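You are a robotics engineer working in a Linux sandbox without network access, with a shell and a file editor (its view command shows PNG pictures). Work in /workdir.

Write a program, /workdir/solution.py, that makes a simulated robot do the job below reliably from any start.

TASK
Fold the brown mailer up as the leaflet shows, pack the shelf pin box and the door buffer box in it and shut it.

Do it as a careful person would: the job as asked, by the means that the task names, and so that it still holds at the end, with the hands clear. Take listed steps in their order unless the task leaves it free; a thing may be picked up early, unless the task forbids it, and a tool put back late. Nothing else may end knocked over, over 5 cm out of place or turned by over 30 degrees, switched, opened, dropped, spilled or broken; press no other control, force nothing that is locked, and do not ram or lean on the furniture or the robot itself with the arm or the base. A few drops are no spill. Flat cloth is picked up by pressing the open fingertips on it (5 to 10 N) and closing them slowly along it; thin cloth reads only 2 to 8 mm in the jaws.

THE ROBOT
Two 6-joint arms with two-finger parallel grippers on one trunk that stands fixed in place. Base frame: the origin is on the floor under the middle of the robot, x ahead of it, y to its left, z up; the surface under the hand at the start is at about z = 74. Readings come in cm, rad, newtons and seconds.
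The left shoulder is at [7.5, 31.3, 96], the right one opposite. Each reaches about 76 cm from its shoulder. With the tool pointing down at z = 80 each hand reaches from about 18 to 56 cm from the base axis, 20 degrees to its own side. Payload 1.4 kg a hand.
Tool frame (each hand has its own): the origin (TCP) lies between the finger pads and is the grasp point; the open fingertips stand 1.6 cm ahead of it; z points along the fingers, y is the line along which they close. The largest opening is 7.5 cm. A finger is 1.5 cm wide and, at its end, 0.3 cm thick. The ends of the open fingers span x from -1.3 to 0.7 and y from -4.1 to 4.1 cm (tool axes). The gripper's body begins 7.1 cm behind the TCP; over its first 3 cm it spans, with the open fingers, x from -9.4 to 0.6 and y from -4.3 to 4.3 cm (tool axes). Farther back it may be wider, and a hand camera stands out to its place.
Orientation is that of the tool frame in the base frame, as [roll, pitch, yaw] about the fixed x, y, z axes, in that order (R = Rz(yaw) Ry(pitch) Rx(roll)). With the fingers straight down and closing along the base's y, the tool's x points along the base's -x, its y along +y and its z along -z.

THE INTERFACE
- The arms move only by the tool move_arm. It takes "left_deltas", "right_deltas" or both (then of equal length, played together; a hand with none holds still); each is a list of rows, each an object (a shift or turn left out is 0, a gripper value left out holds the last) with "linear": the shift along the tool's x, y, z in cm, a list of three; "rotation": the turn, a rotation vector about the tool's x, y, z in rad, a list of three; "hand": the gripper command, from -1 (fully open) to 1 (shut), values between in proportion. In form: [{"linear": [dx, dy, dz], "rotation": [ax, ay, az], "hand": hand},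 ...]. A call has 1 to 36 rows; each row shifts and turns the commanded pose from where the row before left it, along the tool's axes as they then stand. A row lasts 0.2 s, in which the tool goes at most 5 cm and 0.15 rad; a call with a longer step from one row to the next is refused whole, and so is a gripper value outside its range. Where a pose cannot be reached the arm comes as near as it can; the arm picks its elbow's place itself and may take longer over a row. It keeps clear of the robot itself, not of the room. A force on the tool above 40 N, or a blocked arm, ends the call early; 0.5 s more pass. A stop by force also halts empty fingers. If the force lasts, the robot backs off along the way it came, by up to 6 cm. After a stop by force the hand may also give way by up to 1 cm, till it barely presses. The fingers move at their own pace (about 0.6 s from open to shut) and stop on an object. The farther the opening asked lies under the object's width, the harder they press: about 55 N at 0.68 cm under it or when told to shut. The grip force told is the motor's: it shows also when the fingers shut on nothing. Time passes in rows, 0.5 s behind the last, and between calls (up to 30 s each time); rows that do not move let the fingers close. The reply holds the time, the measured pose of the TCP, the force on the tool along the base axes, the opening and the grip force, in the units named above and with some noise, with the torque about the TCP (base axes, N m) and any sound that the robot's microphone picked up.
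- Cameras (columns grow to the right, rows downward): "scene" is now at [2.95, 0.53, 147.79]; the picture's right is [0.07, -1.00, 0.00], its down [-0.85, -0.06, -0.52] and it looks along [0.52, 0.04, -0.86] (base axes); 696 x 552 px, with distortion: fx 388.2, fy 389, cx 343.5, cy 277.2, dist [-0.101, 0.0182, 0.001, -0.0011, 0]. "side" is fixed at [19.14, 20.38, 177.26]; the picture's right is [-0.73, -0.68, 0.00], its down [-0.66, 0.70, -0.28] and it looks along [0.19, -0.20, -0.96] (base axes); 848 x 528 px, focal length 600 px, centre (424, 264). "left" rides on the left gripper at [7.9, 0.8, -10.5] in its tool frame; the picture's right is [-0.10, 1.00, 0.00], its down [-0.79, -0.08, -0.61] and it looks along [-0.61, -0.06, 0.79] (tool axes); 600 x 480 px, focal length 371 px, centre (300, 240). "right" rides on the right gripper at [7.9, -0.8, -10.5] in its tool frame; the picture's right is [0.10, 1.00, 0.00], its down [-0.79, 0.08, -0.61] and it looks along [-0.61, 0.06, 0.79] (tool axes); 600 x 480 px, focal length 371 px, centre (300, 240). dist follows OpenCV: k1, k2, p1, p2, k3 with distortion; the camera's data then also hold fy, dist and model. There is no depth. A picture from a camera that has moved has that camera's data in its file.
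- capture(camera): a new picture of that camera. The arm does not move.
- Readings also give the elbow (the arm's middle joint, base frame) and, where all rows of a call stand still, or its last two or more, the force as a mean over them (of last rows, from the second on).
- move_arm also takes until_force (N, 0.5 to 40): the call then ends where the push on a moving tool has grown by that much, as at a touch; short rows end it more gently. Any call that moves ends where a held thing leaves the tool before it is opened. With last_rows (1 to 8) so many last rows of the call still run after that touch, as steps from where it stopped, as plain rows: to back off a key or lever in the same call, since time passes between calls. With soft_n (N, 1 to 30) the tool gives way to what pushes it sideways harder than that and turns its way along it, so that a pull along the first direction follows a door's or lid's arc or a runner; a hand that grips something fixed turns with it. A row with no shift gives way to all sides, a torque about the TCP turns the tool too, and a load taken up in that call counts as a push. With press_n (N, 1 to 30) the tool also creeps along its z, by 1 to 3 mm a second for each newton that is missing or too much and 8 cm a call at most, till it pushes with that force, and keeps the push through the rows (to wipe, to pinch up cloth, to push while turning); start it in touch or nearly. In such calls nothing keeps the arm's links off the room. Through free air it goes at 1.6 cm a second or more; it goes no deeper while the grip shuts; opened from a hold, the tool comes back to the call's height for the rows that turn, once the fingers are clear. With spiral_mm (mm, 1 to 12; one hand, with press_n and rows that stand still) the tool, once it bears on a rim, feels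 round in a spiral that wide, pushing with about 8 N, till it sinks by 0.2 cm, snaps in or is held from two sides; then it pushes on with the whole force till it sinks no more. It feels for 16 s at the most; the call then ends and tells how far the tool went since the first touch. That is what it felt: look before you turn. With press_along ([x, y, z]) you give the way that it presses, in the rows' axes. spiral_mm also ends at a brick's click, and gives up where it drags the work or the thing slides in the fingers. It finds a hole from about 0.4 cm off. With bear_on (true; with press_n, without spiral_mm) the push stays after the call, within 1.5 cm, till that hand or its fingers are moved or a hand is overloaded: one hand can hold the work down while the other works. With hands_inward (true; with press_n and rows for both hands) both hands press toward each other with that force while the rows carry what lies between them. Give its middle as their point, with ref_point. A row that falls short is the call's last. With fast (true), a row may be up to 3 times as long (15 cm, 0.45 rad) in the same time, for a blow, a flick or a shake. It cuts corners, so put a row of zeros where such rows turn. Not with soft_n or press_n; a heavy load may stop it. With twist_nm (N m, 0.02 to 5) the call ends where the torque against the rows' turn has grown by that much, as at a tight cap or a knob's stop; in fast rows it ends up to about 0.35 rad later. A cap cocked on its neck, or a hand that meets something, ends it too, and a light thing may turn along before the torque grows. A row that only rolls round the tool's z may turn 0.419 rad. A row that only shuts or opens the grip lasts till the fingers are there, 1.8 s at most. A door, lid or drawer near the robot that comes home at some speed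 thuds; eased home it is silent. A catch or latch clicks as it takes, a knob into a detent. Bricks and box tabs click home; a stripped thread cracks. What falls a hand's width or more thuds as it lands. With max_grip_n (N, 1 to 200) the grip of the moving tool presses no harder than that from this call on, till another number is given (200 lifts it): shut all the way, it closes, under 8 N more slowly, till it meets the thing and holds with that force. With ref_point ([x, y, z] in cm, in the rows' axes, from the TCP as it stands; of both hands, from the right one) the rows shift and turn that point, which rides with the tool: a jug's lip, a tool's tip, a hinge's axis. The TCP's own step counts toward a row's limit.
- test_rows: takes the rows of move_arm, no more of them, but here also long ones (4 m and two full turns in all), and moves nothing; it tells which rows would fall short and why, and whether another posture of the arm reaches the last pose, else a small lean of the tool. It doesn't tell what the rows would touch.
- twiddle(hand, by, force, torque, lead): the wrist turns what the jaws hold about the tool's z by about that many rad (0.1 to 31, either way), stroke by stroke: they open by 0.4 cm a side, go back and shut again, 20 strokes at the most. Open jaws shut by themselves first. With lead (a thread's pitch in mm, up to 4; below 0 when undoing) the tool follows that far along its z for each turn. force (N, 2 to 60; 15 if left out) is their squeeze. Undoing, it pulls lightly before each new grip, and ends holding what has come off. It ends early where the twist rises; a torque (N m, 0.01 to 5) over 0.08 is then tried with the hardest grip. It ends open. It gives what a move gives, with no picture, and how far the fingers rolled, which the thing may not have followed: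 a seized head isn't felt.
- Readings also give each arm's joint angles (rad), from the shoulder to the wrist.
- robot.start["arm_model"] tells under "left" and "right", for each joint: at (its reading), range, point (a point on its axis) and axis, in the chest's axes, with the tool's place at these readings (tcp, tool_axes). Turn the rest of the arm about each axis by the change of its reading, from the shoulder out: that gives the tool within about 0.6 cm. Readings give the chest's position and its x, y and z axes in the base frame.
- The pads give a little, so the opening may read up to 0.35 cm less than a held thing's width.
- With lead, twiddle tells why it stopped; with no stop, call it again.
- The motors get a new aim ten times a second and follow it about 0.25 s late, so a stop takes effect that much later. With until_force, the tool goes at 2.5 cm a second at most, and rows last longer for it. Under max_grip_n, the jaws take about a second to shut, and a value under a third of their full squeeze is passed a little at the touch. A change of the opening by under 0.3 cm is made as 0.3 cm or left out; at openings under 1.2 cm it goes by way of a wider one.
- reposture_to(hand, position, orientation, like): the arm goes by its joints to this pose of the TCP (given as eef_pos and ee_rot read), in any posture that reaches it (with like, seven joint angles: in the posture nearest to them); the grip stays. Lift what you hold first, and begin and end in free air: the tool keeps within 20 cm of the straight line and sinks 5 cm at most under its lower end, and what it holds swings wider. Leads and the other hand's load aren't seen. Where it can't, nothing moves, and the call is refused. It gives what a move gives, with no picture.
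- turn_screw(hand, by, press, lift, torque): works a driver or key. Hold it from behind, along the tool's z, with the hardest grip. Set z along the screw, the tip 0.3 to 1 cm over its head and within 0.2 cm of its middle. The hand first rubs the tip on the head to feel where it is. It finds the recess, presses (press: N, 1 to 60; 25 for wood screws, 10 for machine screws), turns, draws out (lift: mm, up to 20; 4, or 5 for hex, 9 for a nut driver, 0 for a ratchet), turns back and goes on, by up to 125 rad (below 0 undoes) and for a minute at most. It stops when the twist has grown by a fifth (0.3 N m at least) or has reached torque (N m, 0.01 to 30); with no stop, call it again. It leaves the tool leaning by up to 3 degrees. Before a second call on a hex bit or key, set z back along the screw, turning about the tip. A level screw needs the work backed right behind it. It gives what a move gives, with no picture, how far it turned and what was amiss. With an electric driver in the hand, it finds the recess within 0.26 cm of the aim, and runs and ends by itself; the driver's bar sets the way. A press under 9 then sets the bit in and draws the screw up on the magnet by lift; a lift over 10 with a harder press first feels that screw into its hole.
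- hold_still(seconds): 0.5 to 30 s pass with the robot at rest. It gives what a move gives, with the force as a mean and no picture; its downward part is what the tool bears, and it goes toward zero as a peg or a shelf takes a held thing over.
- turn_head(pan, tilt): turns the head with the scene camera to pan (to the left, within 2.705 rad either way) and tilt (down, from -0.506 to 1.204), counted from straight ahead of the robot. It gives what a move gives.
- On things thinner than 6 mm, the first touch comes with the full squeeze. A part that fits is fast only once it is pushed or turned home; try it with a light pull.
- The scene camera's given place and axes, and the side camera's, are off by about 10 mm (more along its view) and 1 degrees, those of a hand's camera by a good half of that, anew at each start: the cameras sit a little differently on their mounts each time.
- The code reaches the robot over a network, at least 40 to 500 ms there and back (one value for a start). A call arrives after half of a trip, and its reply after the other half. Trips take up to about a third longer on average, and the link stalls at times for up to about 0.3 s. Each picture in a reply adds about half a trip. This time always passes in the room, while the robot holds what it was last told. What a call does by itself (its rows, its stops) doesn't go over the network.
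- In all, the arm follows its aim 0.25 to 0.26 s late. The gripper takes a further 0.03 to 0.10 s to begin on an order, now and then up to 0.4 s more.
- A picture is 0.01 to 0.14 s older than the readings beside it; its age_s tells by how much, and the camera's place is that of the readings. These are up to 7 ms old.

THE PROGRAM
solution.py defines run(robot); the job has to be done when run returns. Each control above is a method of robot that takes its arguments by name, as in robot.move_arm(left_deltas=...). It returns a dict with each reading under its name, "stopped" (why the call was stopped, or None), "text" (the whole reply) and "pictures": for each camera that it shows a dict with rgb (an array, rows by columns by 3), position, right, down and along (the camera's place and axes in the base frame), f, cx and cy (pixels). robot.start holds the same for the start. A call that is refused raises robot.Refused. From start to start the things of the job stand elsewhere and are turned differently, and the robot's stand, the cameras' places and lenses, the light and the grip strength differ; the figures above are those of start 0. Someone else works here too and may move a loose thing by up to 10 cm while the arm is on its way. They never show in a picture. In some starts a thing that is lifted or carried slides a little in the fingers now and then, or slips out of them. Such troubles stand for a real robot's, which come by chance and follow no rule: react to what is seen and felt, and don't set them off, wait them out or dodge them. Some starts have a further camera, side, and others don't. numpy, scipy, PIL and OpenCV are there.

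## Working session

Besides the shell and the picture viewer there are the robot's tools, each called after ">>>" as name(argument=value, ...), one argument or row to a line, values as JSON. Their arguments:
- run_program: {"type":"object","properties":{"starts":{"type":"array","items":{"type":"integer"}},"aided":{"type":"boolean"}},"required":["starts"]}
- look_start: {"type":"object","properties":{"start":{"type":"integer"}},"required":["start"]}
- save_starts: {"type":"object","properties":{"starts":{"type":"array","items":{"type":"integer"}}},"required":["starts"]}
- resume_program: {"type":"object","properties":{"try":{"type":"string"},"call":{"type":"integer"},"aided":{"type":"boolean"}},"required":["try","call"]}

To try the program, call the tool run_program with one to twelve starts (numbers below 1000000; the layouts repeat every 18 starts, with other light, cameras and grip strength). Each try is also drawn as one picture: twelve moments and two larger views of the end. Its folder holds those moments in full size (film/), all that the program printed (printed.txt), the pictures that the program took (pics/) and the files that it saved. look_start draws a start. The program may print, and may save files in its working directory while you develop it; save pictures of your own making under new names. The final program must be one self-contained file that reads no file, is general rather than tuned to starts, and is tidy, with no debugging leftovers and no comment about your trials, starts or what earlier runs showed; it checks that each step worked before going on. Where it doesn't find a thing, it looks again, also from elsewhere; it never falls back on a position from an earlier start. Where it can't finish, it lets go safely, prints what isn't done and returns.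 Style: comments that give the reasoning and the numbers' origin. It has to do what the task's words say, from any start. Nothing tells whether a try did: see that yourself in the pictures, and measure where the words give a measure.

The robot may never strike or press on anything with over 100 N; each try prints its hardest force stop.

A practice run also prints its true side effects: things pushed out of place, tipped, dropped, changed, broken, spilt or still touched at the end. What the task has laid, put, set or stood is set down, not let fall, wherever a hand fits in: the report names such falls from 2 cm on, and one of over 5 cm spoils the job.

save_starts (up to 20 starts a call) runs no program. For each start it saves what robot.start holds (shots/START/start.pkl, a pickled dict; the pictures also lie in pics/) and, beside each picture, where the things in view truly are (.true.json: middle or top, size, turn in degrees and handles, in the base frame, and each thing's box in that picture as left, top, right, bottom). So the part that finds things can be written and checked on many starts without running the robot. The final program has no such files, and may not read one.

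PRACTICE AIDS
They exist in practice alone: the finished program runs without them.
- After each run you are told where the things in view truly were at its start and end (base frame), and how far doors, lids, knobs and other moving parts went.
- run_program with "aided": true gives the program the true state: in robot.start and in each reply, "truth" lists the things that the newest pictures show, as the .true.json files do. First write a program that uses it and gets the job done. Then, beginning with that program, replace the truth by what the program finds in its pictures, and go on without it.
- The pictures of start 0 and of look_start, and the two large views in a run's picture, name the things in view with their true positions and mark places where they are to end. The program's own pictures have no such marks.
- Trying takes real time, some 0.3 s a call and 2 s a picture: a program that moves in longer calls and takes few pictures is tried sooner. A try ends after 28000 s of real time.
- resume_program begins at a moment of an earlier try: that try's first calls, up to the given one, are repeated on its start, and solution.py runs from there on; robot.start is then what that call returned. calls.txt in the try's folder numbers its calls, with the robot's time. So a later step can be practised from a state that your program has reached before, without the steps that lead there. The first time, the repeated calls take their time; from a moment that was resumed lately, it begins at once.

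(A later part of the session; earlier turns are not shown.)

```bash
cd /workdir; cat src/a_geom.py src/b2_arm.py src/b3_rig.py
```

```text
from contextlib import suppress
from itertools import product

import cv2
import numpy as np
from scipy.spatial.transform import Rotation

# ---------------------------------------------------------------- geometry
# Lengths are in cm and angles in degrees unless a name says otherwise.

TABLE = 74.0
UP = np.array([0.0, 0.0, 1.0])


def vec(*values):
    return np.array(values, float)


def unit(v):
    return np.asarray(v, float) / np.linalg.norm(v)


def sin(degrees):
    return np.sin(np.radians(degrees))


def cos(degrees):
    return np.cos(np.radians(degrees))


def wrap(degrees, period=360):
    return (degrees + period / 2) % period - period / 2


def exp_rot(w):
    """Rotation matrix of a rotation vector in rad."""
    return cv2.Rodrigues(np.asarray(w, float))[0]


def log_rot(matrix):
    return Rotation.from_matrix(matrix).as_rotvec()


def turn(axis, degrees):
    return exp_rot(unit(axis) * np.radians(degrees))


def axes(z, x):
    """Tool axes with the fingers along z and the camera's side as near to x as may be."""
    z = unit(z)
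    x = unit(x - z * np.dot(x, z))
    return np.stack([x, np.cross(z, x), z], 1)


# ---------------------------------------------------------------- the blank
# Mailer frame: origin on the table under the middle of the base, x to the right,
# y toward the lid. The outline was traced from a rectified picture of the flat blank.

CARD = 0.3
HALF_X, HALF_Y, WALL = 10.8, 6.65, 6.3
EAR_X, EAR = 10.48, 6.15
RIM_X, INNER_X, SIDE_X = 17.1, 17.8, 23.85
LID_Y, TUCK_Y, TUCK = 12.95, 25.95, 5.7
WING_X, WING = 9.65, 5.45


def blank_panels():
    """name -> (parent, point on the crease, crease axis, convex outline); parents come first."""
    def both(half):
        return half + [(-x, y) for x, y in half[::-1]]

    panels = {
        "base": (None, None, None, both([(HALF_X, -HALF_Y), (HALF_X, HALF_Y)])),
        "front": ("base", (0, -HALF_Y), (-1, 0, 0), both([(EAR_X, -LID_Y), (EAR_X, -HALF_Y)])),
        "back": ("base", (0, HALF_Y), (1, 0, 0), both([(EAR_X, HALF_Y), (EAR_X, LID_Y)])),
        "lid": ("back", (0, LID_Y), (1, 0, 0), both([(WING_X, LID_Y), (WING_X, TUCK_Y)])),
        "tuck": ("lid", (0, TUCK_Y), (1, 0, 0),
                 both([(9.27, TUCK_Y), (9.27, 29.8), (9.0, 30.7), (8.3, 31.4), (7.4, TUCK_Y + TUCK)])),
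    }
    ear = [(EAR_X, 7.0), (EAR_X + EAR, 7.0), (EAR_X + EAR, 11.1), (14.3, 12.45), (EAR_X, 12.75)]
    right = {
        "front ear": ("front", EAR_X, [(x, -y) for x, y in ear]),
        "back ear": ("back", EAR_X, ear),
        "outer": ("base", HALF_X, [(HALF_X, -6.7), (RIM_X, -6.7), (RIM_X, 6.7), (HALF_X, 6.7)]),
        "rim": ("outer", RIM_X, [(RIM_X, -6.35), (INNER_X, -6.35), (INNER_X, 6.35), (RIM_X, 6.35)]),
        "inner": ("rim", INNER_X, [(INNER_X, -6.35), (SIDE_X, -6.1), (SIDE_X, 6.1), (INNER_X, 6.35)]),
        "wing": ("lid", WING_X, [(WING_X, 13.15), (10.9, 13.5), (12.2, 14.35), (13.5, 15.8),
                                 (WING_X + WING, 18.5), (WING_X + WING, 23.4), (WING_X, 25.25)]),
    }
    for side, s in (("right", 1), ("left", -1)):
        for name, (parent, x0, outline) in right.items():
            parent = parent if parent in panels else f"{side} {parent}"
            panels[f"{side} {name}"] = (parent, (s * x0, 0), (0, -s, 0), [(s * x, y) for x, y in outline])
    return panels


PANELS = blank_panels()


def placements(shape):
    """name -> (R, t) that takes a point of the flat blank to the base frame.

    shape holds the mailer's x, y and yaw, and the angle of each crease that isn't flat."""
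    out = {"base": (turn(UP, shape["yaw"]), vec(shape["x"], shape["y"], TABLE))}
    for name, (parent, point, axis, _) in PANELS.items():
        if parent:
            rot, shift = out[parent]
            bend, pivot = turn(axis, shape.get(name, 0)), vec(*point, CARD / 2)
            out[name] = (rot @ bend, rot @ (pivot - bend @ pivot) + shift)
    return out


# ---------------------------------------------------------------- the arms

HANDS = ("left", "right")
SIGN = {"left": -1, "right": 1}     # of x in the mailer frame
JOINTS = [0, 1, 3, 4, 5, 6]         # the third of the seven readings is no joint
TIP = vec(0.1, 0, 1.6)              # midway between the fingers' ends, in the tool frame
OPEN = 7.5
# Found by pressing a fingertip on the table: how far each joint stays behind its
# aim, and how far it bends on top of what it reads, in rad for each N cm.
SOFTNESS = 0.01 / vec(300, 360, 350, 20, 16, 10)
FLEX = 0.01 / vec(1500, 1800, 1200, 150, 90, 100)
WEIGHT = vec(0, 0, -10)             # of wrist and gripper, in N


class Arm:
    """One arm's kinematics. Angles called true have the zero errors and the bending added."""

    def __init__(self, model, chest):
        self.rest = vec(*model["at"])[JOINTS]
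        self.limits = np.array(model["range"], float)[JOINTS].T
        self.points = np.array(model["point"], float)[JOINTS] + chest
        self.axes = np.array([unit(a) for a in np.array(model["axis"], float)[JOINTS]])
        u, _, vt = np.linalg.svd(np.array(model["tool_axes"], float).T)
        self.tool = vec(*model["tcp"]) + chest, u @ vt
        self.zero = np.zeros(6)

    def forward(self, angles):
        """The tip's place, the tool's axes, and the Jacobian (tip's shift, then turn)."""
        rot, shift = np.eye(3), np.zeros(3)
        points, spins = np.zeros((6, 3)), np.zeros((6, 3))
        for i in range(6):
            points[i], spins[i] = rot @ self.points[i] + shift, rot @ self.axes[i]
            step = exp_rot(spins[i] * (angles[i] - self.rest[i]))
            rot, shift = step @ rot, step @ (shift - points[i]) + points[i]
        tip = rot @ (self.tool[0] + self.tool[1] @ TIP) + shift
        return tip, rot @ self.tool[1], np.hstack([np.cross(spins, tip - points), spins]).T

    def inverse(self, tip, rot, angles):
        """Angles for a pose, from a guess near them, and by how many cm they miss it."""
        scale = vec(1, 1, 1, 20, 20, 20)
        for _ in range(40):
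            at, axes_at, jacobian = self.forward(angles)
            miss = np.r_[tip - at, cv2.Rodrigues(rot @ axes_at.T)[0].ravel()] * scale
            if np.abs(miss).max() < 0.005:
                break
            jacobian = jacobian * scale[:, None]
            step = np.linalg.solve(jacobian.T @ jacobian + 0.3 * np.eye(6), jacobian.T @ miss)
            angles = np.clip(angles + step * min(1, 0.4 / np.abs(step).max()), *self.limits)
        return angles, np.linalg.norm(miss)

    def facing(self, tip, rot):
        """A guess for inverse: elbow up, turned toward the place, the wrist rolled to suit."""
        out = tip - 25 * rot[:, 2] - self.points[0]
        angles = vec(np.arctan2(out[1], out[0]) * self.axes[0, 2], 0.6, 1.7, 0.8, np.pi / 2, 0)
        _, at, jacobian = self.forward(angles)
        swung = exp_rot(np.cross(at[:, 2], rot[:, 2])) @ at
        roll = np.arctan2(np.cross(swung[:, 0], rot[:, 0]) @ rot[:, 2], swung[:, 0] @ rot[:, 0])
        angles[5] = roll * np.sign(jacobian[3:, 5] @ at[:, 2])
        return np.clip(angles, *self.limits)

    def error(self, angles, zero=None):
        """True angles less read ones, for the unloaded arm."""
        _, rot, jacobian = self.forward(angles)
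        torque = jacobian.T @ np.r_[WEIGHT, np.cross(-15.6 * rot[:, 2], WEIGHT)]
        return (self.zero if zero is None else zero) + FLEX * torque


class Trouble(Exception):
    """A step could not be done."""


class Stopped(Trouble):
    """The robot ended a move early."""


class Pose:
    """Where a hand's tip is to be, its axes, its opening, and its push (N) and twist (N cm) there."""

    def __init__(self, tip, rot, gap=0.0, push=(0, 0, 0), twist=(0, 0, 0)):
        self.tip, self.rot, self.gap, self.push, self.twist = vec(*tip), rot, gap, vec(*push), vec(*twist)

    def but(self, **changes):
        return Pose(**{**vars(self), **changes})

    def shifted(self, by):
        return self.but(tip=self.tip + by)

    def back(self, way):
        return self.shifted(-way * self.rot[:, 2])

    def eased(self):
        return self.but(push=(0, 0, 0), twist=(0, 0, 0))

    def toward(self, other, t):
        rot = self.rot @ exp_rot(t * log_rot(self.rot.T @ other.rot))
        return Pose(rot=rot, **{name: value + t * (vars(other)[name] - value)
                                for name, value in vars(self).items() if name != "rot"})

    def rows_to(self, other, step):
        """Rows needed to get there; a turn counts as the way of a point 25 cm out."""
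        way = max(np.linalg.norm(other.tip - self.tip), 25 * np.linalg.norm(log_rot(self.rot.T @ other.rot)))
        return max(1, int(np.ceil(max(way / step, np.linalg.norm(other.push - self.push) / 4,
                                      abs(other.gap - self.gap) / (2.5 * step)))))


class Rig:
    """The robot, moved in true poses."""

    def __init__(self, robot):
        self.robot, self.reading, self.clicks = robot, robot.start, 0
        chest = vec(*robot.start["chest position"])
        self.arms = {h: Arm(robot.start["arm_model"][h], chest) for h in HANDS}
        self.mounts = {name: np.zeros(6) for name in HANDS + ("scene",)}
        self.aim, self.goal, self.guess = {}, {}, {}
        for hand in HANDS:
            self.restart(hand, self.opening(hand))

    def angles(self, hand):
        return vec(*self.reading[hand + "_joint angles"])[JOINTS]

    def opening(self, hand):
        return self.reading[hand + "_finger_gap"]

    def force(self, hand):
        """The force on the tool."""
        return vec(*self.reading[hand + "_wrist_force"])

    def pose(self, hand):
        """Where the hand truly is."""
        arm, angles = self.arms[hand], self.angles(hand)
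        # The load is told better by how far the joints lag than by the force reading.
        aimed, _ = arm.inverse(self.aim[hand][0] + self.aim[hand][1] @ TIP, self.aim[hand][1], angles)
        bent = FLEX / SOFTNESS * (angles - aimed)
        return Pose(*arm.forward(angles + arm.error(angles) + bent)[:2], self.opening(hand))

    def lag(self, hand):
        """How far the tip stands off its goal. A push that meets nothing carries it well beyond."""
        return np.linalg.norm(self.pose(hand).tip - self.goal[hand].tip)

    def restart(self, hand, gap):
        """After a stop the robot counts its rows from where the hand stands."""
        rot = Rotation.from_euler("xyz", self.reading[hand + "_ee_rot"]).as_matrix()
        self.aim[hand] = vec(*self.reading[hand + "_eef_pos"]), rot
        self.goal[hand] = Pose(*self.aim[hand], gap)
        self.retell(hand)

    def retell(self, hand):
        """Takes the goal from where the hand stands."""
        self.guess[hand] = self.angles(hand) + self.arms[hand].error(self.angles(hand))
        self.goal[hand] = Pose(*self.arms[hand].forward(self.guess[hand])[:2], self.goal[hand].gap)

    def rows(self, hand, poses):
        """The rows for these poses, each with the aim and the angles that it leaves."""
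        arm, angles, (place, rot), out = self.arms[hand], self.guess[hand], self.aim[hand], []
        for pose in poses:
            angles, miss = arm.inverse(pose.tip, pose.rot, angles)
            if miss > 1.0:
                raise Trouble(f"the {hand} hand can't reach {np.round(pose.tip, 1)}")
            # A soft joint pushes by being aimed beyond where it can go.
            lead = (SOFTNESS + FLEX) * (arm.forward(angles)[2].T @ np.r_[pose.push, pose.twist])
            tip, new_rot, _ = arm.forward(np.clip(angles - arm.error(angles) + lead, *arm.limits))
            new_place = tip - new_rot @ TIP
            shift, spin = new_place - place, log_rot(rot.T @ new_rot)
            count = int(max(np.linalg.norm(shift) / 4.9, np.linalg.norm(spin) / 0.148)) + 1
            for _ in range(count):
                row = {"linear": (rot.T @ shift / count).tolist(), "rotation": (spin / count).tolist(),
                       "hand": float(np.clip(1 - 2 * pose.gap / OPEN, -1, 1))}
                place, rot = place + shift / count, rot @ exp_rot(spin / count)
                out.append((row, (place, rot), angles, pose))
        return out

    def note(self, reply):
        """Counts the clicks that were heard."""
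        self.clicks += sum(line.count("click") for line in reply["text"].splitlines() if line.startswith("heard"))
        return reply

    def play(self, tracks, **options):
        """Plays a pose a row."""
        rows = {hand: self.rows(hand, poses) for hand, poses in tracks.items()}
        length = max(map(len, rows.values()))
        for hand, steps in rows.items():
            steps += [({"hand": steps[-1][0]["hand"]},) + steps[-1][1:]] * (length - len(steps))
        for first in range(0, length, 36):
            part = {hand: steps[first:first + 36] for hand, steps in rows.items()}
            self.reading = self.note(self.robot.move_arm(
                **{hand + "_deltas": [step[0] for step in steps] for hand, steps in part.items()}, **options))
            why = self.reading["stopped"]
            for hand, steps in part.items():
                _, self.aim[hand], self.guess[hand], goal = steps[-1]
                self.goal[hand] = goal
                if why or hand + " hand out of reach" in self.reading["text"]:
                    self.restart(hand, goal.gap)
                    if not why and self.goal[hand].rows_to(goal.eased(), 1.5) > 1:
                        why = f"the {hand} hand fell short"
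            if why:
                raise Stopped(why)

    def move(self, hand, *poses, **options):
        self.move_together({hand: poses}, **options)

    def move_together(self, ways, step=2.5, **options):
        """Each hand goes through its poses in straight lines, in time with the other, step cm a row."""
        tracks, last = {hand: [] for hand in ways}, dict(self.goal)
        for poses in zip(*ways.values()):
            count = max(last[hand].rows_to(pose, step) for hand, pose in zip(ways, poses))
            for hand, pose in zip(ways, poses):
                tracks[hand] += [last[hand].toward(pose, (k + 1) / count) for k in range(count)]
                last[hand] = pose
        self.play(tracks, **options)

    def joint_track(self, hand, pose):
        """Poses on the way that turns each joint evenly, which no joint's end can cut off."""
        arm, begin, first = self.arms[hand], self.guess[hand], self.goal[hand]
        end, miss = arm.inverse(pose.tip, pose.rot, arm.facing(pose.tip, pose.rot))
        if miss > 1.0:
            raise Trouble(f"the {hand} hand can't reach {np.round(pose.tip, 1)}")
        count = int(max(np.linalg.norm(pose.tip - first.tip) / 3.5, np.linalg.norm(end - begin) / 0.13)) + 1
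        return [Pose(*arm.forward(begin + (end - begin) * k / count)[:2], pose.gap) for k in range(1, count + 1)]

    def travel(self, **poses):
        """Free moves of one hand or both."""
        self.play({hand: self.joint_track(hand, pose) for hand, pose in poses.items()})

    def wait(self, seconds):
        self.reading = self.note(self.robot.hold_still(seconds=seconds))

    def shut(self, hand, pose, force):
        """Under a limit on the grip the jaws are slow, so this waits till they stand still. Returns the opening."""
        self.move(hand, *[pose] * 6, max_grip_n=force)
        before = OPEN + 1
        while before - self.opening(hand) > 0.08 and self.opening(hand) > 0.3:
            before = self.opening(hand)
            self.wait(0.5)
        return self.opening(hand)

    def turn_head(self, pan):
        """A tilt of 1 rad has the whole table in view."""
        self.reading = self.note(self.robot.turn_head(pan=pan, tilt=1.0))

    def look(self, camera):
        """A picture, with its camera where it truly is."""
        view = View(self.note(self.robot.capture(camera=camera))["pictures"][camera])
        if camera in HANDS:
            view.angles = self.angles(camera)
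            tip, rot, _ = self.arms[camera].forward(view.angles)
            view.mount = rot.T @ (view.position - tip), rot.T @ view.axes
            view.given = self.hand_camera(camera, view, self.arms[camera].zero, np.zeros(6))
            grey = cv2.GaussianBlur(view.rgb.mean(2), (0, 0), 2)
            fingers = grey < 0.42 * np.percentile(grey, 85)
            view.hidden = cv2.dilate(fingers.astype(np.uint8), np.ones((5, 5)))
        else:
            view.given = view.position, view.axes
        view.position, view.axes = nudged(view.given, self.mounts[camera])
        self.hide_robot(view, camera)
        return view

    def hand_camera(self, hand, view, zero, mount):
        arm = self.arms[hand]
        tip, rot, _ = arm.forward(view.angles + arm.error(view.angles, zero))
        return nudged((tip + rot @ view.mount[0], rot @ view.mount[1]), mount)

    def hide_robot(self, view, camera):
        """Marks what the trunk's deck and the arms cover in the head's picture."""
        if camera != "scene":
            return
        deck = np.array([(x, y, 89.3) for x in (0, 16.8) for y in (-42, 42)])
        fill_hull(view.hidden, view.project(deck))
        ball = np.array([unit(v) for v in np.mgrid[-1:2, -1:2, -1:2].reshape(3, -1).T if v.any()])
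        for hand in HANDS:
            pose, elbow = self.pose(hand), vec(*self.reading[hand + "_elbow"])
            palm, wrist = (pose.tip + pose.rot @ vec(-4.5, 0, -back) for back in (11, 27))
            shoulder = self.arms[hand].points[0] * [1, 1, 0] + vec(0, 0, 96)
            links = [(shoulder, 6, elbow, 6.5), (elbow, 8, wrist, 7.5), (wrist, 6.5, palm, 7.5),
                     (palm, 7.5, pose.tip, 1 + pose.gap / 2), (palm, 4, pose.tip + pose.rot @ vec(8.5, 0, -12.5), 2.5)]
            for a, size_a, b, size_b in links:
                fill_hull(view.hidden, view.project(np.vstack([a + size_a * ball, b + size_b * ball])))
```

```bash
cd /workdir; cat src/c1_job.py src/c2_place.py
```

```text
# ---------------------------------------------------------------- the job's state, and moves that many steps use

ALONG_X, ALONG_Y = vec(1, 0, 0), vec(0, 1, 0)
OTHER = {"left": "right", "right": "left"}
PARKED = {hand: Pose((22, -46 * SIGN[hand], 99), DOWN, OPEN) for hand in HANDS}     # out of the head's view
FINGER = 0.3        # thickness at the end
FULL_GRIP = 200     # lifts the limit on the grip


def leaning(hand, outward, forward=0):
    """The fingers' direction when the hand leans to its own side, and points forward from below it."""
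    return vec(-SIGN[hand] * sin(outward), cos(outward) * sin(forward), -cos(outward) * cos(forward))


class Job:
    """The robot and the mailer as last seen. Points and directions are in the mailer frame."""

    def __init__(self, rig):
        self.rig = rig
        self.shape = {}
        self.far_limit = None       # the x that the flat blank must keep short of
        self.hand_for = {}          # item -> hand

    def pose(self, tip, fingers, camera, gap=0.0, push=(0, 0, 0), twist=(0, 0, 0), panel="base", **creases):
        """A hand's pose, given on a panel; creases are angles that differ from those seen."""
        rot, shift = placements({**self.shape, **creases})[panel]
        return Pose(rot @ tip + shift, rot @ axes(vec(*fingers), vec(*camera)), gap, rot @ push, rot @ twist)

    def frame(self, panel, **creases):
        """(R, t) that takes a point of the flat blank to the mailer frame."""
        rot, shift = placements({**self.shape, **creases, "x": 0, "y": 0, "yaw": 0})[panel]
        return rot, shift - TABLE * UP

    def shifted(self, pose, *by):
        return pose.shifted(turn(UP, self.shape["yaw"]) @ by)

    def local(self, point):
        rot, shift = placements(self.shape)["base"]
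        return rot.T @ (point - shift)

    def tip(self, hand):
        return self.local(self.rig.pose(hand).tip)

    def park(self):
        away = {hand: pose for hand, pose in PARKED.items() if self.rig.goal[hand].rows_to(pose, 1) > 1}
        if away:
            self.rig.travel(**away)

    def look(self, **loose):
        """Parks, and finds the mailer again; loose tells how unsure a crease is. Returns the picture."""
        self.park()
        for within, spin, pan in ((4, 12, 0), (16, 48, 0), (16, 48, 0.25), (16, 48, -0.25)):
            if pan:
                self.rig.turn_head(pan)
            view = self.rig.look("scene")
            if pan:
                self.rig.turn_head(0)
            shape = search_mailer(view, self.shape, self.shape["yaw"] + np.arange(-spin, spin + 1, 4), within)
            shape, share = refine_mailer([view], shape, loose)
            if share > 0.55:
                self.shape = shape
                return view
        raise Trouble("the mailer's outline is not as expected")

    def press(self, poses, force):
        """Sets fingertips down from above. Returns how much higher than thought each met something."""
        self.rig.travel(**{hand: pose.shifted(9 * UP) for hand, pose in poses.items()})
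        self.rig.move_together({hand: [pose.shifted(1.2 * UP)] for hand, pose in poses.items()})
        self.rig.move_together({hand: [pose, pose.but(push=-force * UP)] for hand, pose in poses.items()}, step=0.4)
        return {hand: self.rig.pose(hand).tip[2] - pose.tip[2] for hand, pose in poses.items()}

    def lift_off(self, *hands):
        eased = {hand: self.rig.goal[hand].eased() for hand in hands}
        self.rig.move_together({hand: [pose, pose.shifted(UP), pose.shifted(9 * UP)] for hand, pose in eased.items()})

    def shut_on_card(self, hand, pose, force):
        self.rig.shut(hand, pose.but(gap=0), force)
        self.still_holds(hand)

    def still_holds(self, hand):
        """The jaws read about 0.22 cm on card, and 0 on nothing."""
        if self.rig.opening(hand) < 0.1:
            raise Trouble(f"there is no card between the {hand} hand's fingers")

    def pinch(self, hand, pose, force, back=7):
        """Comes in along the open fingers and takes a panel by its faces."""
        self.rig.travel(**{hand: pose.back(back)})
        self.rig.move(hand, pose, step=1.5)
        self.shut_on_card(hand, pose, force)

    def let_go(self, hand, gap=3, back=8):
        """Opens the jaws a little and draws them off along the fingers."""
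        free = self.rig.goal[hand].eased()
        self.rig.move(hand, free, *[free.but(gap=gap)] * 4, free.but(gap=gap).back(back), max_grip_n=FULL_GRIP)

    def retreat(self):
        """After trouble: both hands give up what they hold or press on, and draw back."""
        for hand in HANDS:
            if self.rig.goal[hand].rows_to(PARKED[hand], 1) > 1:
                self.rig.goal[hand] = pose = self.rig.pose(hand)
                for move in (lambda: self.let_go(hand, min(pose.gap + 2.5, OPEN), 6),
                             lambda: self.rig.move(hand, self.rig.goal[hand].shifted(5 * UP)),
                             lambda: self.rig.travel(**{hand: PARKED[hand]})):
                    with suppress(Trouble):
                        move()


def survey(job):
    """Finds the blank and the leaflet, and calibrates arms and cameras on the blank."""
    rig = job.rig
    job.park()
    for pan in (0, 0.25, -0.25):
        rig.turn_head(pan)
        scene = rig.look("scene")
        shape = search_mailer(scene, {"x": 42, "y": 0, "yaw": 0}, np.arange(-180, 180, 5), 45)
        shape, share = refine_mailer([scene], shape)
        if share > 0.5:
            break
    else:
        raise Trouble("the flat blank is not in sight")
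    rig.turn_head(0)
    rot, shift = placements(shape)["base"]
    views = {hand: [] for hand in HANDS}
    for hand in HANDS:
        for pose in viewing_poses(rig, hand, shift + 4 * rot[:, 1]):
            rig.travel(**{hand: pose})
            views[hand].append(rig.look(hand))
        job.park()
    scene = rig.look("scene")
    again, share = refine_mailer([scene], shape)
    if share < 0.5 or np.abs(mailer_edges(again) - mailer_edges(shape)).max() > 1:
        raise Trouble("the blank moved while it was being looked at")
    job.shape, shares = calibrate(rig, scene, views, again)
    if np.median(shares) < 0.4:
        raise Trouble("the cameras don't agree on the blank")
    # Without sight of the leaflet, only the room that the blank takes up now is known to be free.
    leaflet, reach = find_leaflet(job.look()), mailer_edges(job.shape)[..., 0].max()
    job.far_limit = reach if leaflet is None else max(leaflet - 1.5, reach)


# ---------------------------------------------------------------- sliding things over the table

TABLE_FRICTION = 0.55
MIDDLE = vec(0, 7, 0)       # of the flat blank


def slide(job, tips, rots, force):
    """Fingertips that bear on something take it along their ways, and lift off."""
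    ways = {}
    for hand, way in tips.items():
        onward = [TABLE_FRICTION * d / (np.linalg.norm(d) + 1e-6) for d in np.gradient(way, axis=0)]
        ways[hand] = [Pose(tip, rot, push=force * (d - UP)) for tip, rot, d in zip(way, rots[hand], onward)]
        ways[hand].append(ways[hand][-1].but(push=-force * UP))
    job.rig.move_together(ways, step=0.8)
    job.lift_off(*tips)


def places_toward(job, target):
    """The mailer's way to target in small steps. It turns about its middle and keeps short of the leaflet."""
    begin, end = (vec(s["x"], s["y"], 0) + turn(UP, s["yaw"]) @ MIDDLE for s in (job.shape, target))
    spin = wrap(target["yaw"] - job.shape["yaw"])
    for t in np.linspace(0, 1, int(max(np.linalg.norm(end - begin) / 1.5, abs(spin) / 4)) + 3):
        yaw = job.shape["yaw"] + t * spin
        x, y, _ = begin + t * (end - begin) - turn(UP, yaw) @ MIDDLE
        place = {"x": x, "y": y, "yaw": yaw}
        if "back" not in job.shape and t > 0:
            place["x"] -= max(0, mailer_edges(place)[..., 0].max() - job.far_limit)
        yield place


def drag_mailer(job, target):
    """Two fingertips take the mailer to target, in as few strokes as their reach allows."""
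    if "back" in job.shape:
        spots = [(6.8, -3), (6.8, -1)]
    else:
        spots = [(8, -10), (8, -4), (8, 4), (14, -4.5), (14, 4.5), (21, -4), (21, 4), (13, 9.5), (7, 16), (7, 23)]
    spots = np.array([(s * x, y, CARD) for x, y in spots for s in (-1, 1)])
    places = list(places_toward(job, target))
    # Leaning apart, the hands need no more than 13 cm between their tips.
    apart_rots = {hand: turn(ALONG_X, 14 * SIGN[hand]) @ DOWN for hand in HANDS}
    while len(places) > 1:
        tips = np.array([spots @ turn(UP, p["yaw"]).T + vec(p["x"], p["y"], TABLE) for p in places])
        # Nearer than x = 28 a hand's camera would meet the deck.
        left, right = ((tips[..., 0] > 28) & (np.linalg.norm((tips - job.rig.arms[h].points[0])[..., :2], axis=2) < 46)
                       for h in HANDS)
        apart = tips[:, :, None, 1] - tips[:, None, :, 1]
        usable = np.cumprod(left[:, :, None] & right[:, None, :] & (apart > 12.5), 0)
        score = usable.sum(0) + np.minimum((apart * usable).sum(0) / np.maximum(usable.sum(0), 1), 30) / 40
        pair, count = np.unravel_index(score.argmax(), score.shape), int(score.max())
        if count < 2:
            raise Trouble("the mailer lies where the hands can't both bear on it")
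        ways = {hand: tips[:count, spot] for hand, spot in zip(HANDS, pair)}
        higher = job.press({hand: Pose(way[0], apart_rots[hand]) for hand, way in ways.items()}, 9)
        slide(job, {hand: way + higher[hand] * UP for hand, way in ways.items()},
              {hand: [rot] * count for hand, rot in apart_rots.items()}, 9)
        places = places[count - 1:]
        job.shape.update(places[0])


def put_mailer(job, x, **loose):
    """Brings the mailer square in front of the robot, its base's middle at x, and looks that it is there."""
    for _ in range(4):
        job.look(**loose)
        if abs(job.shape["x"] - x) < 1.3 and abs(job.shape["y"]) < 2.5 and abs(wrap(job.shape["yaw"] + 90)) < 4:
            return
        drag_mailer(job, {"x": x, "y": 0, "yaw": -90})
    raise Trouble("the mailer doesn't follow the fingertips")


def sight_item(job, name):
    """Looks for an item with the head, and failing that with each hand from above its side of the table."""
    rig = job.rig
    job.park()
    seen = find_item(rig.look("scene"), name)
    for hand, x, side in product(HANDS, (30, 45), (38, 15)):
        if seen:
            break
        rig.travel(**{hand: Pose((x, -SIGN[hand] * side, 100), axes(vec(0.3 * (x > 40), 0, -1), vec(0, -SIGN[hand], 0)), OPEN)})
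        seen = find_item(rig.look(hand), name)
        job.park()
    if not seen:
        raise Trouble(f"the {name} is not in sight")
    return seen


def hover(job, hand, name, seen, pose_for, floor=TABLE):
    """Follows the item with the hand's camera till it lies where the hand is aimed. Returns the pose on it."""
    for _ in range(3):
        job.rig.travel(**{hand: pose_for(seen).back(10)})
        before, seen = seen, find_item(job.rig.look(hand), name, floor)
        if not seen:
            break
        if seen.whole and np.linalg.norm(seen.top - before.top) < 2.5:
            return pose_for(seen)
    raise Trouble(f"the {name} is not where it was")


def drag_item(job, hand, name, seen, stations):
    """One fingertip on its top takes an item through the stations (x, y)."""
    rig, foot = job.rig, job.rig.arms[hand].points[0]

    def stance(tip):
        """Far out the hand has to lean; near the deck its camera has to turn aside."""
        out = (tip - foot) * [1, 1, 0]
        lean = max(2 * (np.linalg.norm(out) - 43), 0)
        near = np.interp(tip[0], [26, 32], [1, 0])
        fingers = sin(lean) * unit(out) - cos(lean) * UP - 0.2 * near * ALONG_X
        return axes(fingers, turn(UP, 90 * near * SIGN[hand]) @ -ALONG_X)

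    def on_top(sighting):
        length = turn(UP, wrap(sighting.yaw, 180))[:, 0]
        tip = sighting.top + length * np.clip(24 - sighting.top[0], 0, 2)
        return Pose(tip, stance(tip))

    pose = hover(job, hand, name, seen, on_top)
    rig.move(hand, pose.shifted(1.2 * UP))
    rig.move(hand, pose, pose.but(push=-6 * UP), step=0.4)
    height = rig.pose(hand).tip[2]
    if height < pose.tip[2] - 0.8:
        raise Trouble(f"the fingertip missed the {name}")
    corners = [vec(*point, height) for point in [pose.tip[:2]] + stations]
    way = np.vstack([np.linspace(a, b, int(np.linalg.norm(b - a) / 1.5) + 2)[1:] for a, b in zip(corners, corners[1:])])
    way = np.vstack([corners[0], way])
    slide(job, {hand: way}, {hand: [stance(tip) for tip in way]}, 6)


def put_aside(job, name, least):
    """Sees to it that an item lies at least that far to its side, where an upright hand can take it."""
    hand = job.hand_for[name]
    side = -SIGN[hand]
    for _ in range(4):
        seen = sight_item(job, name)
        x, y, _ = seen.top
        if side * y > least and x > 28 and np.linalg.norm((seen.top - job.rig.arms[hand].points[0])[:2]) < 44:
            return seen
        # Outward first, which leads away from the mailer.
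        drag_item(job, hand, name, seen, [(max(x, 26), side * max(side * y, min(side * y + 6, 42))), (37, side * 41)])
    raise Trouble(f"the {name} doesn't follow the fingertip")


def make_room(job):
    """The hands work low over the table as far as 33 cm to either side."""
    from_left = sorted(ITEMS, key=lambda name: -sight_item(job, name).top[1])
    job.hand_for = dict(zip(from_left, HANDS))
    for name in ITEMS:
        put_aside(job, name, 36.5)
```

```bash
cd /workdir; cat src/c3_walls.py src/c4_sides.py
```

```text
# ---------------------------------------------------------------- back wall and front wall
# A crease is elastic for some 13 degrees and then yields under a steady moment. Let go, it
# keeps a good half of its greatest bend, and some more if it was held there for a while.
# So each fold is taken far past its place.

# Moment under which a crease gives way, N cm; about 2 for each cm of its length.
YIELD = {"wall": 42, "side": 26, "ear": 11}
FOLDED = {"back": 8, "lid": 8}      # how unsure these creases are while the lid leans back


def flat_x(job):
    """Where the blank lies for the back wall: the wing within reach, the base clear of the deck."""
    return np.clip(job.far_limit - TUCK_Y - TUCK, 27, 29.7)


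def box_x(job):
    """Where the rest is done: the front wall's edge clear of the deck, the leaning lid clear of the leaflet."""
    return np.clip(job.far_limit - 20, 40, 41)


def by_one_finger(job, hand, point, lean, gap, push, which, forward=0):
    """A pose from the end of its inner finger (which = 1) or outer finger (-1), with the jaws across the mailer."""
    outward = vec(SIGN[hand] * cos(lean), 0, -sin(lean))
    return job.pose(point + which * outward * (gap + FINGER) / 2, leaning(hand, lean, forward), -ALONG_Y, gap, push)


def curl_wing(job, y, squeeze):
    """Gives the right wing a first bend. One fingertip stands beside its crease, and the hand
    rolls about it while the other pad has the wing's edge by friction alone."""
    rig, inset = job.rig, (OPEN - WING) / 2
    pivot = vec(WING_X - inset - FINGER, y, CARD)

    def rolled(lean, width, gap, down, up):
        normal = vec(-sin(lean), 0, cos(lean))
        lever = vec(cos(lean), 0, sin(lean)) * (width / 2 + FINGER)
        return job.pose(pivot + lever, sin(19) * ALONG_Y - cos(19) * normal, -ALONG_Y, gap,
                        normal * up - UP * down, np.cross(lever, normal * up + UP * down))

    level = -np.degrees(CARD / OPEN)
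    pivot[2] += job.press({"right": rolled(level, OPEN, OPEN, 0, 0)}, 10)["right"]
    rig.move("right", rolled(level, OPEN, OPEN, 27, -4))
    # The jaws are told little less than the width, so that they can't drag the blank if the edge slips.
    rig.move("right", *[rolled(level, OPEN - inset, WING - 0.3, 27, -4)] * 6, max_grip_n=squeeze)
    width = rig.opening("right")
    with suppress(Stopped):
        rig.move("right", *[rolled(lean, width, width - 1.5, 27, 5) for lean in (0, 5, 12, 20, 28)], step=0.9)
    free = rig.goal["right"].eased().but(gap=OPEN)
    rig.move("right", free.shifted(0.5 * UP), free.shifted(4 * UP), max_grip_n=FULL_GRIP)


def scoop_wing(job):
    """The lower finger slides over the table, under the bent wing, and raises it into the jaws."""
    rig = job.rig

    def at(x, z, push=(0, 0, 0), gap=5):
        return by_one_finger(job, "right", vec(WING_X + x, 20.5, z), 55, gap, push, -1)

    rig.move("right", at(WING + 2, 3), step=1.5)
    rig.move("right", at(WING + 1.6, 0.2), at(WING + 1.6, 0.2, (0, 0, -3)), step=0.5)
    rig.move("right", at(WING + 0.6, 0.2, (-2, 0, -3)), at(WING - 1.2, 0.2, (-3, 0, -2)), at(2.7, 1.7, (-1, 0, 3)), step=0.35)
    job.shut_on_card("right", at(2.7, 1.7, gap=0), 20)


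def on_wing(job, back, lid, wing, slant, moments=(0, 0), gap=0):
    """The right hand on the right wing, putting these moments on the back wall's and the lid's crease."""
    pose = job.pose((12.9, 20.5, CARD / 2), (-cos(slant), -sin(slant), 0), -ALONG_Y, gap,
                    panel="right wing", back=back, lid=lid, **{"right wing": wing})
    levers = job.local(pose.tip)[1:] - [(HALF_Y, 0), (HALF_Y + WALL * cos(back), WALL * sin(back))]
    # Least effort, with 10 N cm of twist counted as 1 N.
    along, up, twist = np.linalg.lstsq(np.c_[-levers[:, 1], levers[:, 0], [10, 10]], vec(*moments), rcond=None)[0]
    rot = turn(UP, job.shape["yaw"])
    return pose.but(push=rot @ vec(0, along, up), twist=rot @ vec(10 * twist, 0, 0))


def take_wing(job):
    """Gets the right wing between the pads, whether it lies flat or stands in the air."""
    if "back" in job.shape:
        angles = job.shape["back"], job.shape["lid"], job.shape["right wing"]
        job.pinch("right", on_wing(job, *angles, np.interp(angles[0], [10, 70], [5, 30]), gap=6), 20, 5)
        return
    for y, squeeze in ((20, 13), (21, 11), (19.5, 16), (20.5, 13)):
        curl_wing(job, y, squeeze)
        with suppress(Trouble):
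            return scoop_wing(job)
        job.let_go("right", 3, 6)
    raise Trouble("no finger got under the wing")


def fold_back_wall(job):
    """The wall is too low to take hold of, so the lid is its handle, and gets bent backward for that."""
    rig = job.rig
    if "back" in job.shape:
        put_mailer(job, 31, back=25, lid=25)
    else:
        put_mailer(job, flat_x(job))
    job.press({"left": job.pose((-5, -2.2, CARD), leaning("left", 11), -ALONG_X)}, 22)
    held = rig.pose("left").tip
    take_wing(job)
    if job.shape.get("lid", 0) > -20:
        job.shape.update({"back": 30, "lid": 0, "right wing": 15})
        rig.move("right", *[on_wing(job, *a) for a in (
            (15, 5, 40, 5, (40, 20)), (45, 6, 40, 15, (42, 20)), (82, 6, 30, 22, (42, 20)), (50, 3, 35, 25, (5, 0)))], step=1)
        job.still_holds("right")
        # Lid and wall now stand in one line, and only a twist of the hand can break that backward.
        rig.move("right", *[on_wing(job, *a) for a in (
            (48, -10, 35, 25, (0, -35)), (52, -28, 35, 25, (5, -40)), (75, -38, 25, 28, (30, -40)))], step=1, max_grip_n=FULL_GRIP)
    job.shape.update(back=65, lid=-40)
    rig.move("right", on_wing(job, 100, -48, 15, 33, (42, -40)), on_wing(job, 135, -70, 10, 42, (45, -40)),
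             on_wing(job, 144, -77, 10, 44, (55, -40)), step=1, max_grip_n=FULL_GRIP)
    rig.wait(20)
    rig.move("right", on_wing(job, 120, -62, 18, 35, (20, -20)), on_wing(job, 88, -42, 35, 24), step=1)
    job.still_holds("right")
    # Both hands take the mailer away from the deck. The holder's tip tells where it has got to.
    onward = vec(box_x(job) - job.shape["x"], 0, 0)
    eased = rig.goal["left"].but(push=(0, 0, -9))
    rig.move("left", eased)
    rig.move_together({"right": [rig.goal["right"], *[rig.goal["right"].shifted(onward)] * 2],
                       "left": [eased.but(push=(5, 0, -9)), eased.shifted(onward).but(push=(5, 0, -9)), eased.shifted(onward)]}, step=0.8)
    job.shape = changed(job.shape, ("x", "y"), rig.pose("left").tip - held)
    job.shape.update({"left back ear": -10, "right back ear": -10})
    job.lift_off("left")
    crease_front_wall(job)
    put_mailer(job, box_x(job), **FOLDED)
    if job.shape["back"] < 52 or job.shape["lid"] > -25:
        raise Trouble("the back wall sprang back")


def crease_front_wall(job):
    """With the front wall held down and the base raised by the wing, that crease gets a first bend."""
    rig = job.rig
    job.press({"left": job.pose((-6, -8.8, CARD), leaning("left", 20), -ALONG_X)}, 24)
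    held, (rot, shift) = rig.goal["right"].eased(), placements(job.shape)["base"]
    axis, pivot = rot[:, 0], shift - HALF_Y * rot[:, 1]

    def raised(angle, moment):
        lever = turn(axis, angle) @ (held.tip - pivot)
        onward = np.cross(axis, lever)
        return held.but(tip=pivot + lever, rot=turn(axis, angle) @ held.rot, push=moment * onward / (onward @ onward))

    rig.move("right", *[raised(angle, YIELD["wall"]) for angle in (2, 10, 20, 30, 42)], step=1, max_grip_n=FULL_GRIP)
    rig.wait(5)
    rig.move("right", raised(25, 20), raised(10, 0), raised(0, 0), step=1.5)
    free = held.but(gap=4)
    rig.move("right", free, free, free, job.shifted(free, 4, -2.5, 2))
    job.lift_off("left")
    job.shape.update({"front": 12, "right wing": 18})


def on_front_wall(job, angle, moment=YIELD["wall"], clear=0):
    """The right hand's closed fingers behind the front wall, 1.5 cm from its edge."""
    along, normal, crease = vec(0, -cos(angle), sin(angle)), vec(0, sin(angle), cos(angle)), vec(5, -HALF_Y, CARD / 2)
    if angle <= 90:
        edge = crease + WALL * along
        tip = edge - vec(0, 0.65 + clear, min(1.5, edge[2] - 0.2))
        # While the wall lies low only friction lifts it, which takes a push toward the crease.
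        push = moment / WALL * (normal - along * np.interp(angle, [20, 60], [1.05, 0]))
    else:
        tip = crease + (WALL - 1.5) * along - normal * CARD / 2 - 0.5 * sin(angle) * ALONG_Y
        push = moment / (WALL - 1.5) * normal
    fingers = leaning("right", np.interp(angle, [20, 110], [10, 33]), np.interp(angle, [20, 60], [5, 0]))
    return job.pose(tip, fingers, ALONG_X, push=push)


def fold_front_wall(job):
    rig = job.rig
    job.press({"left": job.pose((-4, 2.2, CARD), leaning("left", 33), -ALONG_X)}, 24)
    start = on_front_wall(job, job.shape["front"], 0, 1.5)
    rig.travel(right=start.shifted(9 * UP))
    rig.move("right", start)
    if job.shape["front"] < 30:
        rig.move("right", on_front_wall(job, job.shape["front"], 0), *[on_front_wall(job, a) for a in np.linspace(job.shape["front"], 70, 8)], step=0.5)
        # The fingers have rolled up toward the edge, so they back off and go in deeper.
        rig.move("right", on_front_wall(job, 55, 20), on_front_wall(job, 35, 0), on_front_wall(job, 33, 0, 1.5), step=1)
        job.shape["front"] = 33
    rig.move("right", *[on_front_wall(job, a) for a in np.linspace(job.shape["front"], 135, 12)], step=0.5)
    rig.move("right", on_front_wall(job, 142, 60), step=0.3)
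    if rig.lag("right") > 2:
        raise Trouble("the fingers slipped off the front wall")
    rig.wait(30)
    rig.move("right", *[on_front_wall(job, *a) for a in ((130, 30), (110, 20), (90, 10), (65, 0))])
    job.lift_off("right")
    job.lift_off("left")
    job.shape.update({"front": 84, "left front ear": -10, "right front ear": -10})


# ---------------------------------------------------------------- ears and sides

def sweep_ear(job, hand, wall):
    """Sweeps an ear round with the closed fingers."""
    rig, s, t, ear = job.rig, SIGN[hand], 1 if wall == "back" else -1, f"{hand} {wall} ear"
    radius = 4.2

    def at(angle, moment=YIELD["ear"]):
        # Pushed high up, a front ear would tip its wall inward and dig into the side panel.
        low = np.interp(angle, [50, 110], [1, 0]) if wall == "front" else 0
        rot, shift = job.frame(ear, **{ear: angle})
        tip = rot @ vec(s * (EAR_X + radius), t * (HALF_Y + 3.5 - 2.2 * low), -0.6) + shift
        # At a lean of 43 degrees the fingers' slanting edge stands upright, like a rod.
        return job.pose(tip, leaning(hand, 43 - 4 * low, 15 * low), s * ALONG_X, push=rot[:, 2] * moment / radius)

    rot, shift = job.frame(ear, **{ear: min(job.shape[ear], 0)})
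    behind = np.max(t * (SLABS[ear] @ rot.T + shift)[:, 1]) + 1.8
    start = job.shifted(at(0, 0), 0, t * behind - job.local(at(0).tip)[1], 0)
    rig.travel(**{hand: job.shifted(start, 5 * s, 0, 8)})
    rig.move(hand, job.shifted(start, 5 * s, 0, 0), start)
    rig.move(hand, *[at(angle) for angle in np.linspace(0, 150, 10)], step=0.6)
    rig.wait(10)
    rig.move(hand, *[at(angle, 0) for angle in (130, 110, 90, 65)], step=1)
    rig.move(hand, job.shifted(rig.goal[hand], 2 * s, 0, 0), job.shifted(rig.goal[hand], 3 * s, 0, 6))
    job.shape[ear] = 83


def fold_ears(job):
    for hand in HANDS[::-1]:
        holder = OTHER[hand]
        job.look(**FOLDED)
        job.press({holder: job.pose((SIGN[holder] * 3, -2.5, CARD), leaning(holder, 12, 8), -ALONG_Y)}, 22)
        for wall in ("back", "front"):
            if job.shape[f"{hand} {wall} ear"] < 70:
                sweep_ear(job, hand, wall)
        job.lift_off(holder)


def hold_by_ear(job, hand):
    """Pinches a folded back ear, stands the back wall upright by it and bears down."""
    s, ear = SIGN[hand], f"{hand} back ear"

    def at(gap):
        return job.pose((s * (EAR_X + 3.8), HALF_Y + 3.2, CARD / 2), (-s * sin(25), -cos(25), 0), s * ALONG_X, gap, panel=ear)

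    job.pinch(hand, at(4.5), FULL_GRIP, 9)
    job.shape.update({"back": 90, ear: 86})
    job.rig.move(hand, at(0).but(push=-3 * UP), at(0).but(push=-12 * UP), step=0.6)


def astride_side(job, hand, gap, lean=0, inward=0.4):
    return job.pose((SIGN[hand] * (HALF_X - inward), 0.5, 3.6), leaning(hand, lean, 15), -ALONG_Y, gap)


def hold_by_side(job, hand):
    """Grips a finished side and bears down."""
    job.shut_on_card(hand, astride_side(job, hand, 0), 25)
    job.rig.move(hand, job.rig.goal[hand].but(push=-12 * UP))


def fold_side(job, hand):
    """Folds one side up, over the ears and down inside, while the other hand has the box in its grip."""
    rig, s, holder = job.rig, SIGN[hand], OTHER[hand]
    outer, rim, inner = (f"{hand} {name}" for name in ("outer", "rim", "inner"))
    radius, y = 4.0, 0.5

    def under(angle, clear=0):
        lean, gap = np.interp(angle, [15, 75], [45, 0]), np.interp(angle, [45, 75], [0, 5.5])
        along, normal = vec(s * cos(angle), 0, sin(angle)), vec(-s * sin(angle), 0, cos(angle))
        edge = vec(s * (HALF_X + clear), y, CARD / 2) + (SIDE_X - HALF_X) * along
        point = edge + 2.6 * leaning(hand, lean) + 0.6 * vec(s * cos(lean), 0, -sin(lean))
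        push = (normal - along * cos(angle)) * (clear == 0) * YIELD["side"] / (SIDE_X - HALF_X)
        return by_one_finger(job, hand, point, lean, gap, push, 1, 15)

    def over(bend):
        creases = {outer: 90, rim: min(0.6 * bend, 90), inner: bend - min(0.6 * bend, 90)}
        rot, shift = job.frame(inner, **creases)
        point = rot @ vec(s * (INNER_X + radius), y, -FINGER / 2) + shift
        gap = np.clip(HALF_X - s * point[0] + np.interp(bend, [95, 115], [1.2, 0]), 0.8, 5.5)
        push = rot[:, 2] * YIELD["side"] / radius
        if bend > 90:       # from here on the jaws do the sideways part
            push = vec(-s, 0, push[2] * (bend < 140))
        return by_one_finger(job, hand, point, 0, gap if bend > 60 else 5.5, push, 1, 15)

    # The holder tips the box, so that the panel's edge leaves the table.
    held, (rot, shift) = rig.goal[holder], placements(job.shape)["base"]
    pivot, tilt = rot @ vec(-s * HALF_X, 0, 0) + shift, turn(rot[:, 1], -s * 8)
    tipped = Pose(pivot + tilt @ (held.tip - pivot), tilt @ held.rot, held.gap, -4 * UP, -s * 30 * rot[:, 1])
    rig.move(holder, tipped, step=0.6)
    rig.travel(**{hand: under(13, 4).shifted(7 * UP)})
    rig.move(hand, under(13, 4), under(13, 0.5), step=1.2)
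    rig.move_together({holder: [held], hand: [under(20)]}, step=0.5)
    rig.move(hand, *[under(angle) for angle in (30, 45, 60, 75, 90)], step=0.8)
    rig.move(hand, *[over(bend) for bend in (20, 40, 60, 75, 90, 105, 120, 135, 150)], step=0.5, max_grip_n=FULL_GRIP)
    job.shape.update({outer: 90, rim: 80, inner: 100})
    snap_tabs(job, hand)


def snap_tabs(job, hand):
    """Squeezes the inner wall home. Rolling the hand lets it ride up, so that its two tabs pass over the base."""
    rig, clicks = job.rig, job.rig.clicks

    def at(*args):
        return astride_side(job, hand, *args)

    rig.move(hand, at(2.0, 0, 1.0), *[at(0, 2, 0.8)] * 4, step=0.3, max_grip_n=FULL_GRIP)
    if rig.opening(hand) < 0.6:
        raise Trouble(f"the {hand} side is not between the fingers")
    rig.move(hand, *[at(0, 9, 0.5)] * 4, at(0), at(0), step=0.5)
    rig.move(hand, *[at(2.6)] * 4)
    for lean in (6, 9, 4, 12):
        if rig.clicks >= clicks + 2:
            break
        rig.move(hand, at(2.6, lean))
        rig.move(hand, *[at(0, lean)] * 6, max_grip_n=25)
        rig.move(hand, *[at(0, a) for a in (0, 0, -6, -6, 0)], step=0.5)
        rig.move(hand, *[at(2.6)] * 4, max_grip_n=FULL_GRIP)
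    if rig.clicks == clicks:
        raise Trouble(f"the {hand} side's tabs didn't click home")


def fold_sides(job):
    job.look(**FOLDED)
    hold_by_ear(job, "left")
    fold_side(job, "right")
    hold_by_side(job, "right")
    job.let_go("left")
    fold_side(job, "left")
    for hand in HANDS:
        job.let_go(hand)
    job.shape.update(front=89, back=88, **{name: 90 for name in PANELS if "ear" in name})
    put_mailer(job, box_x(job), lid=8)
```

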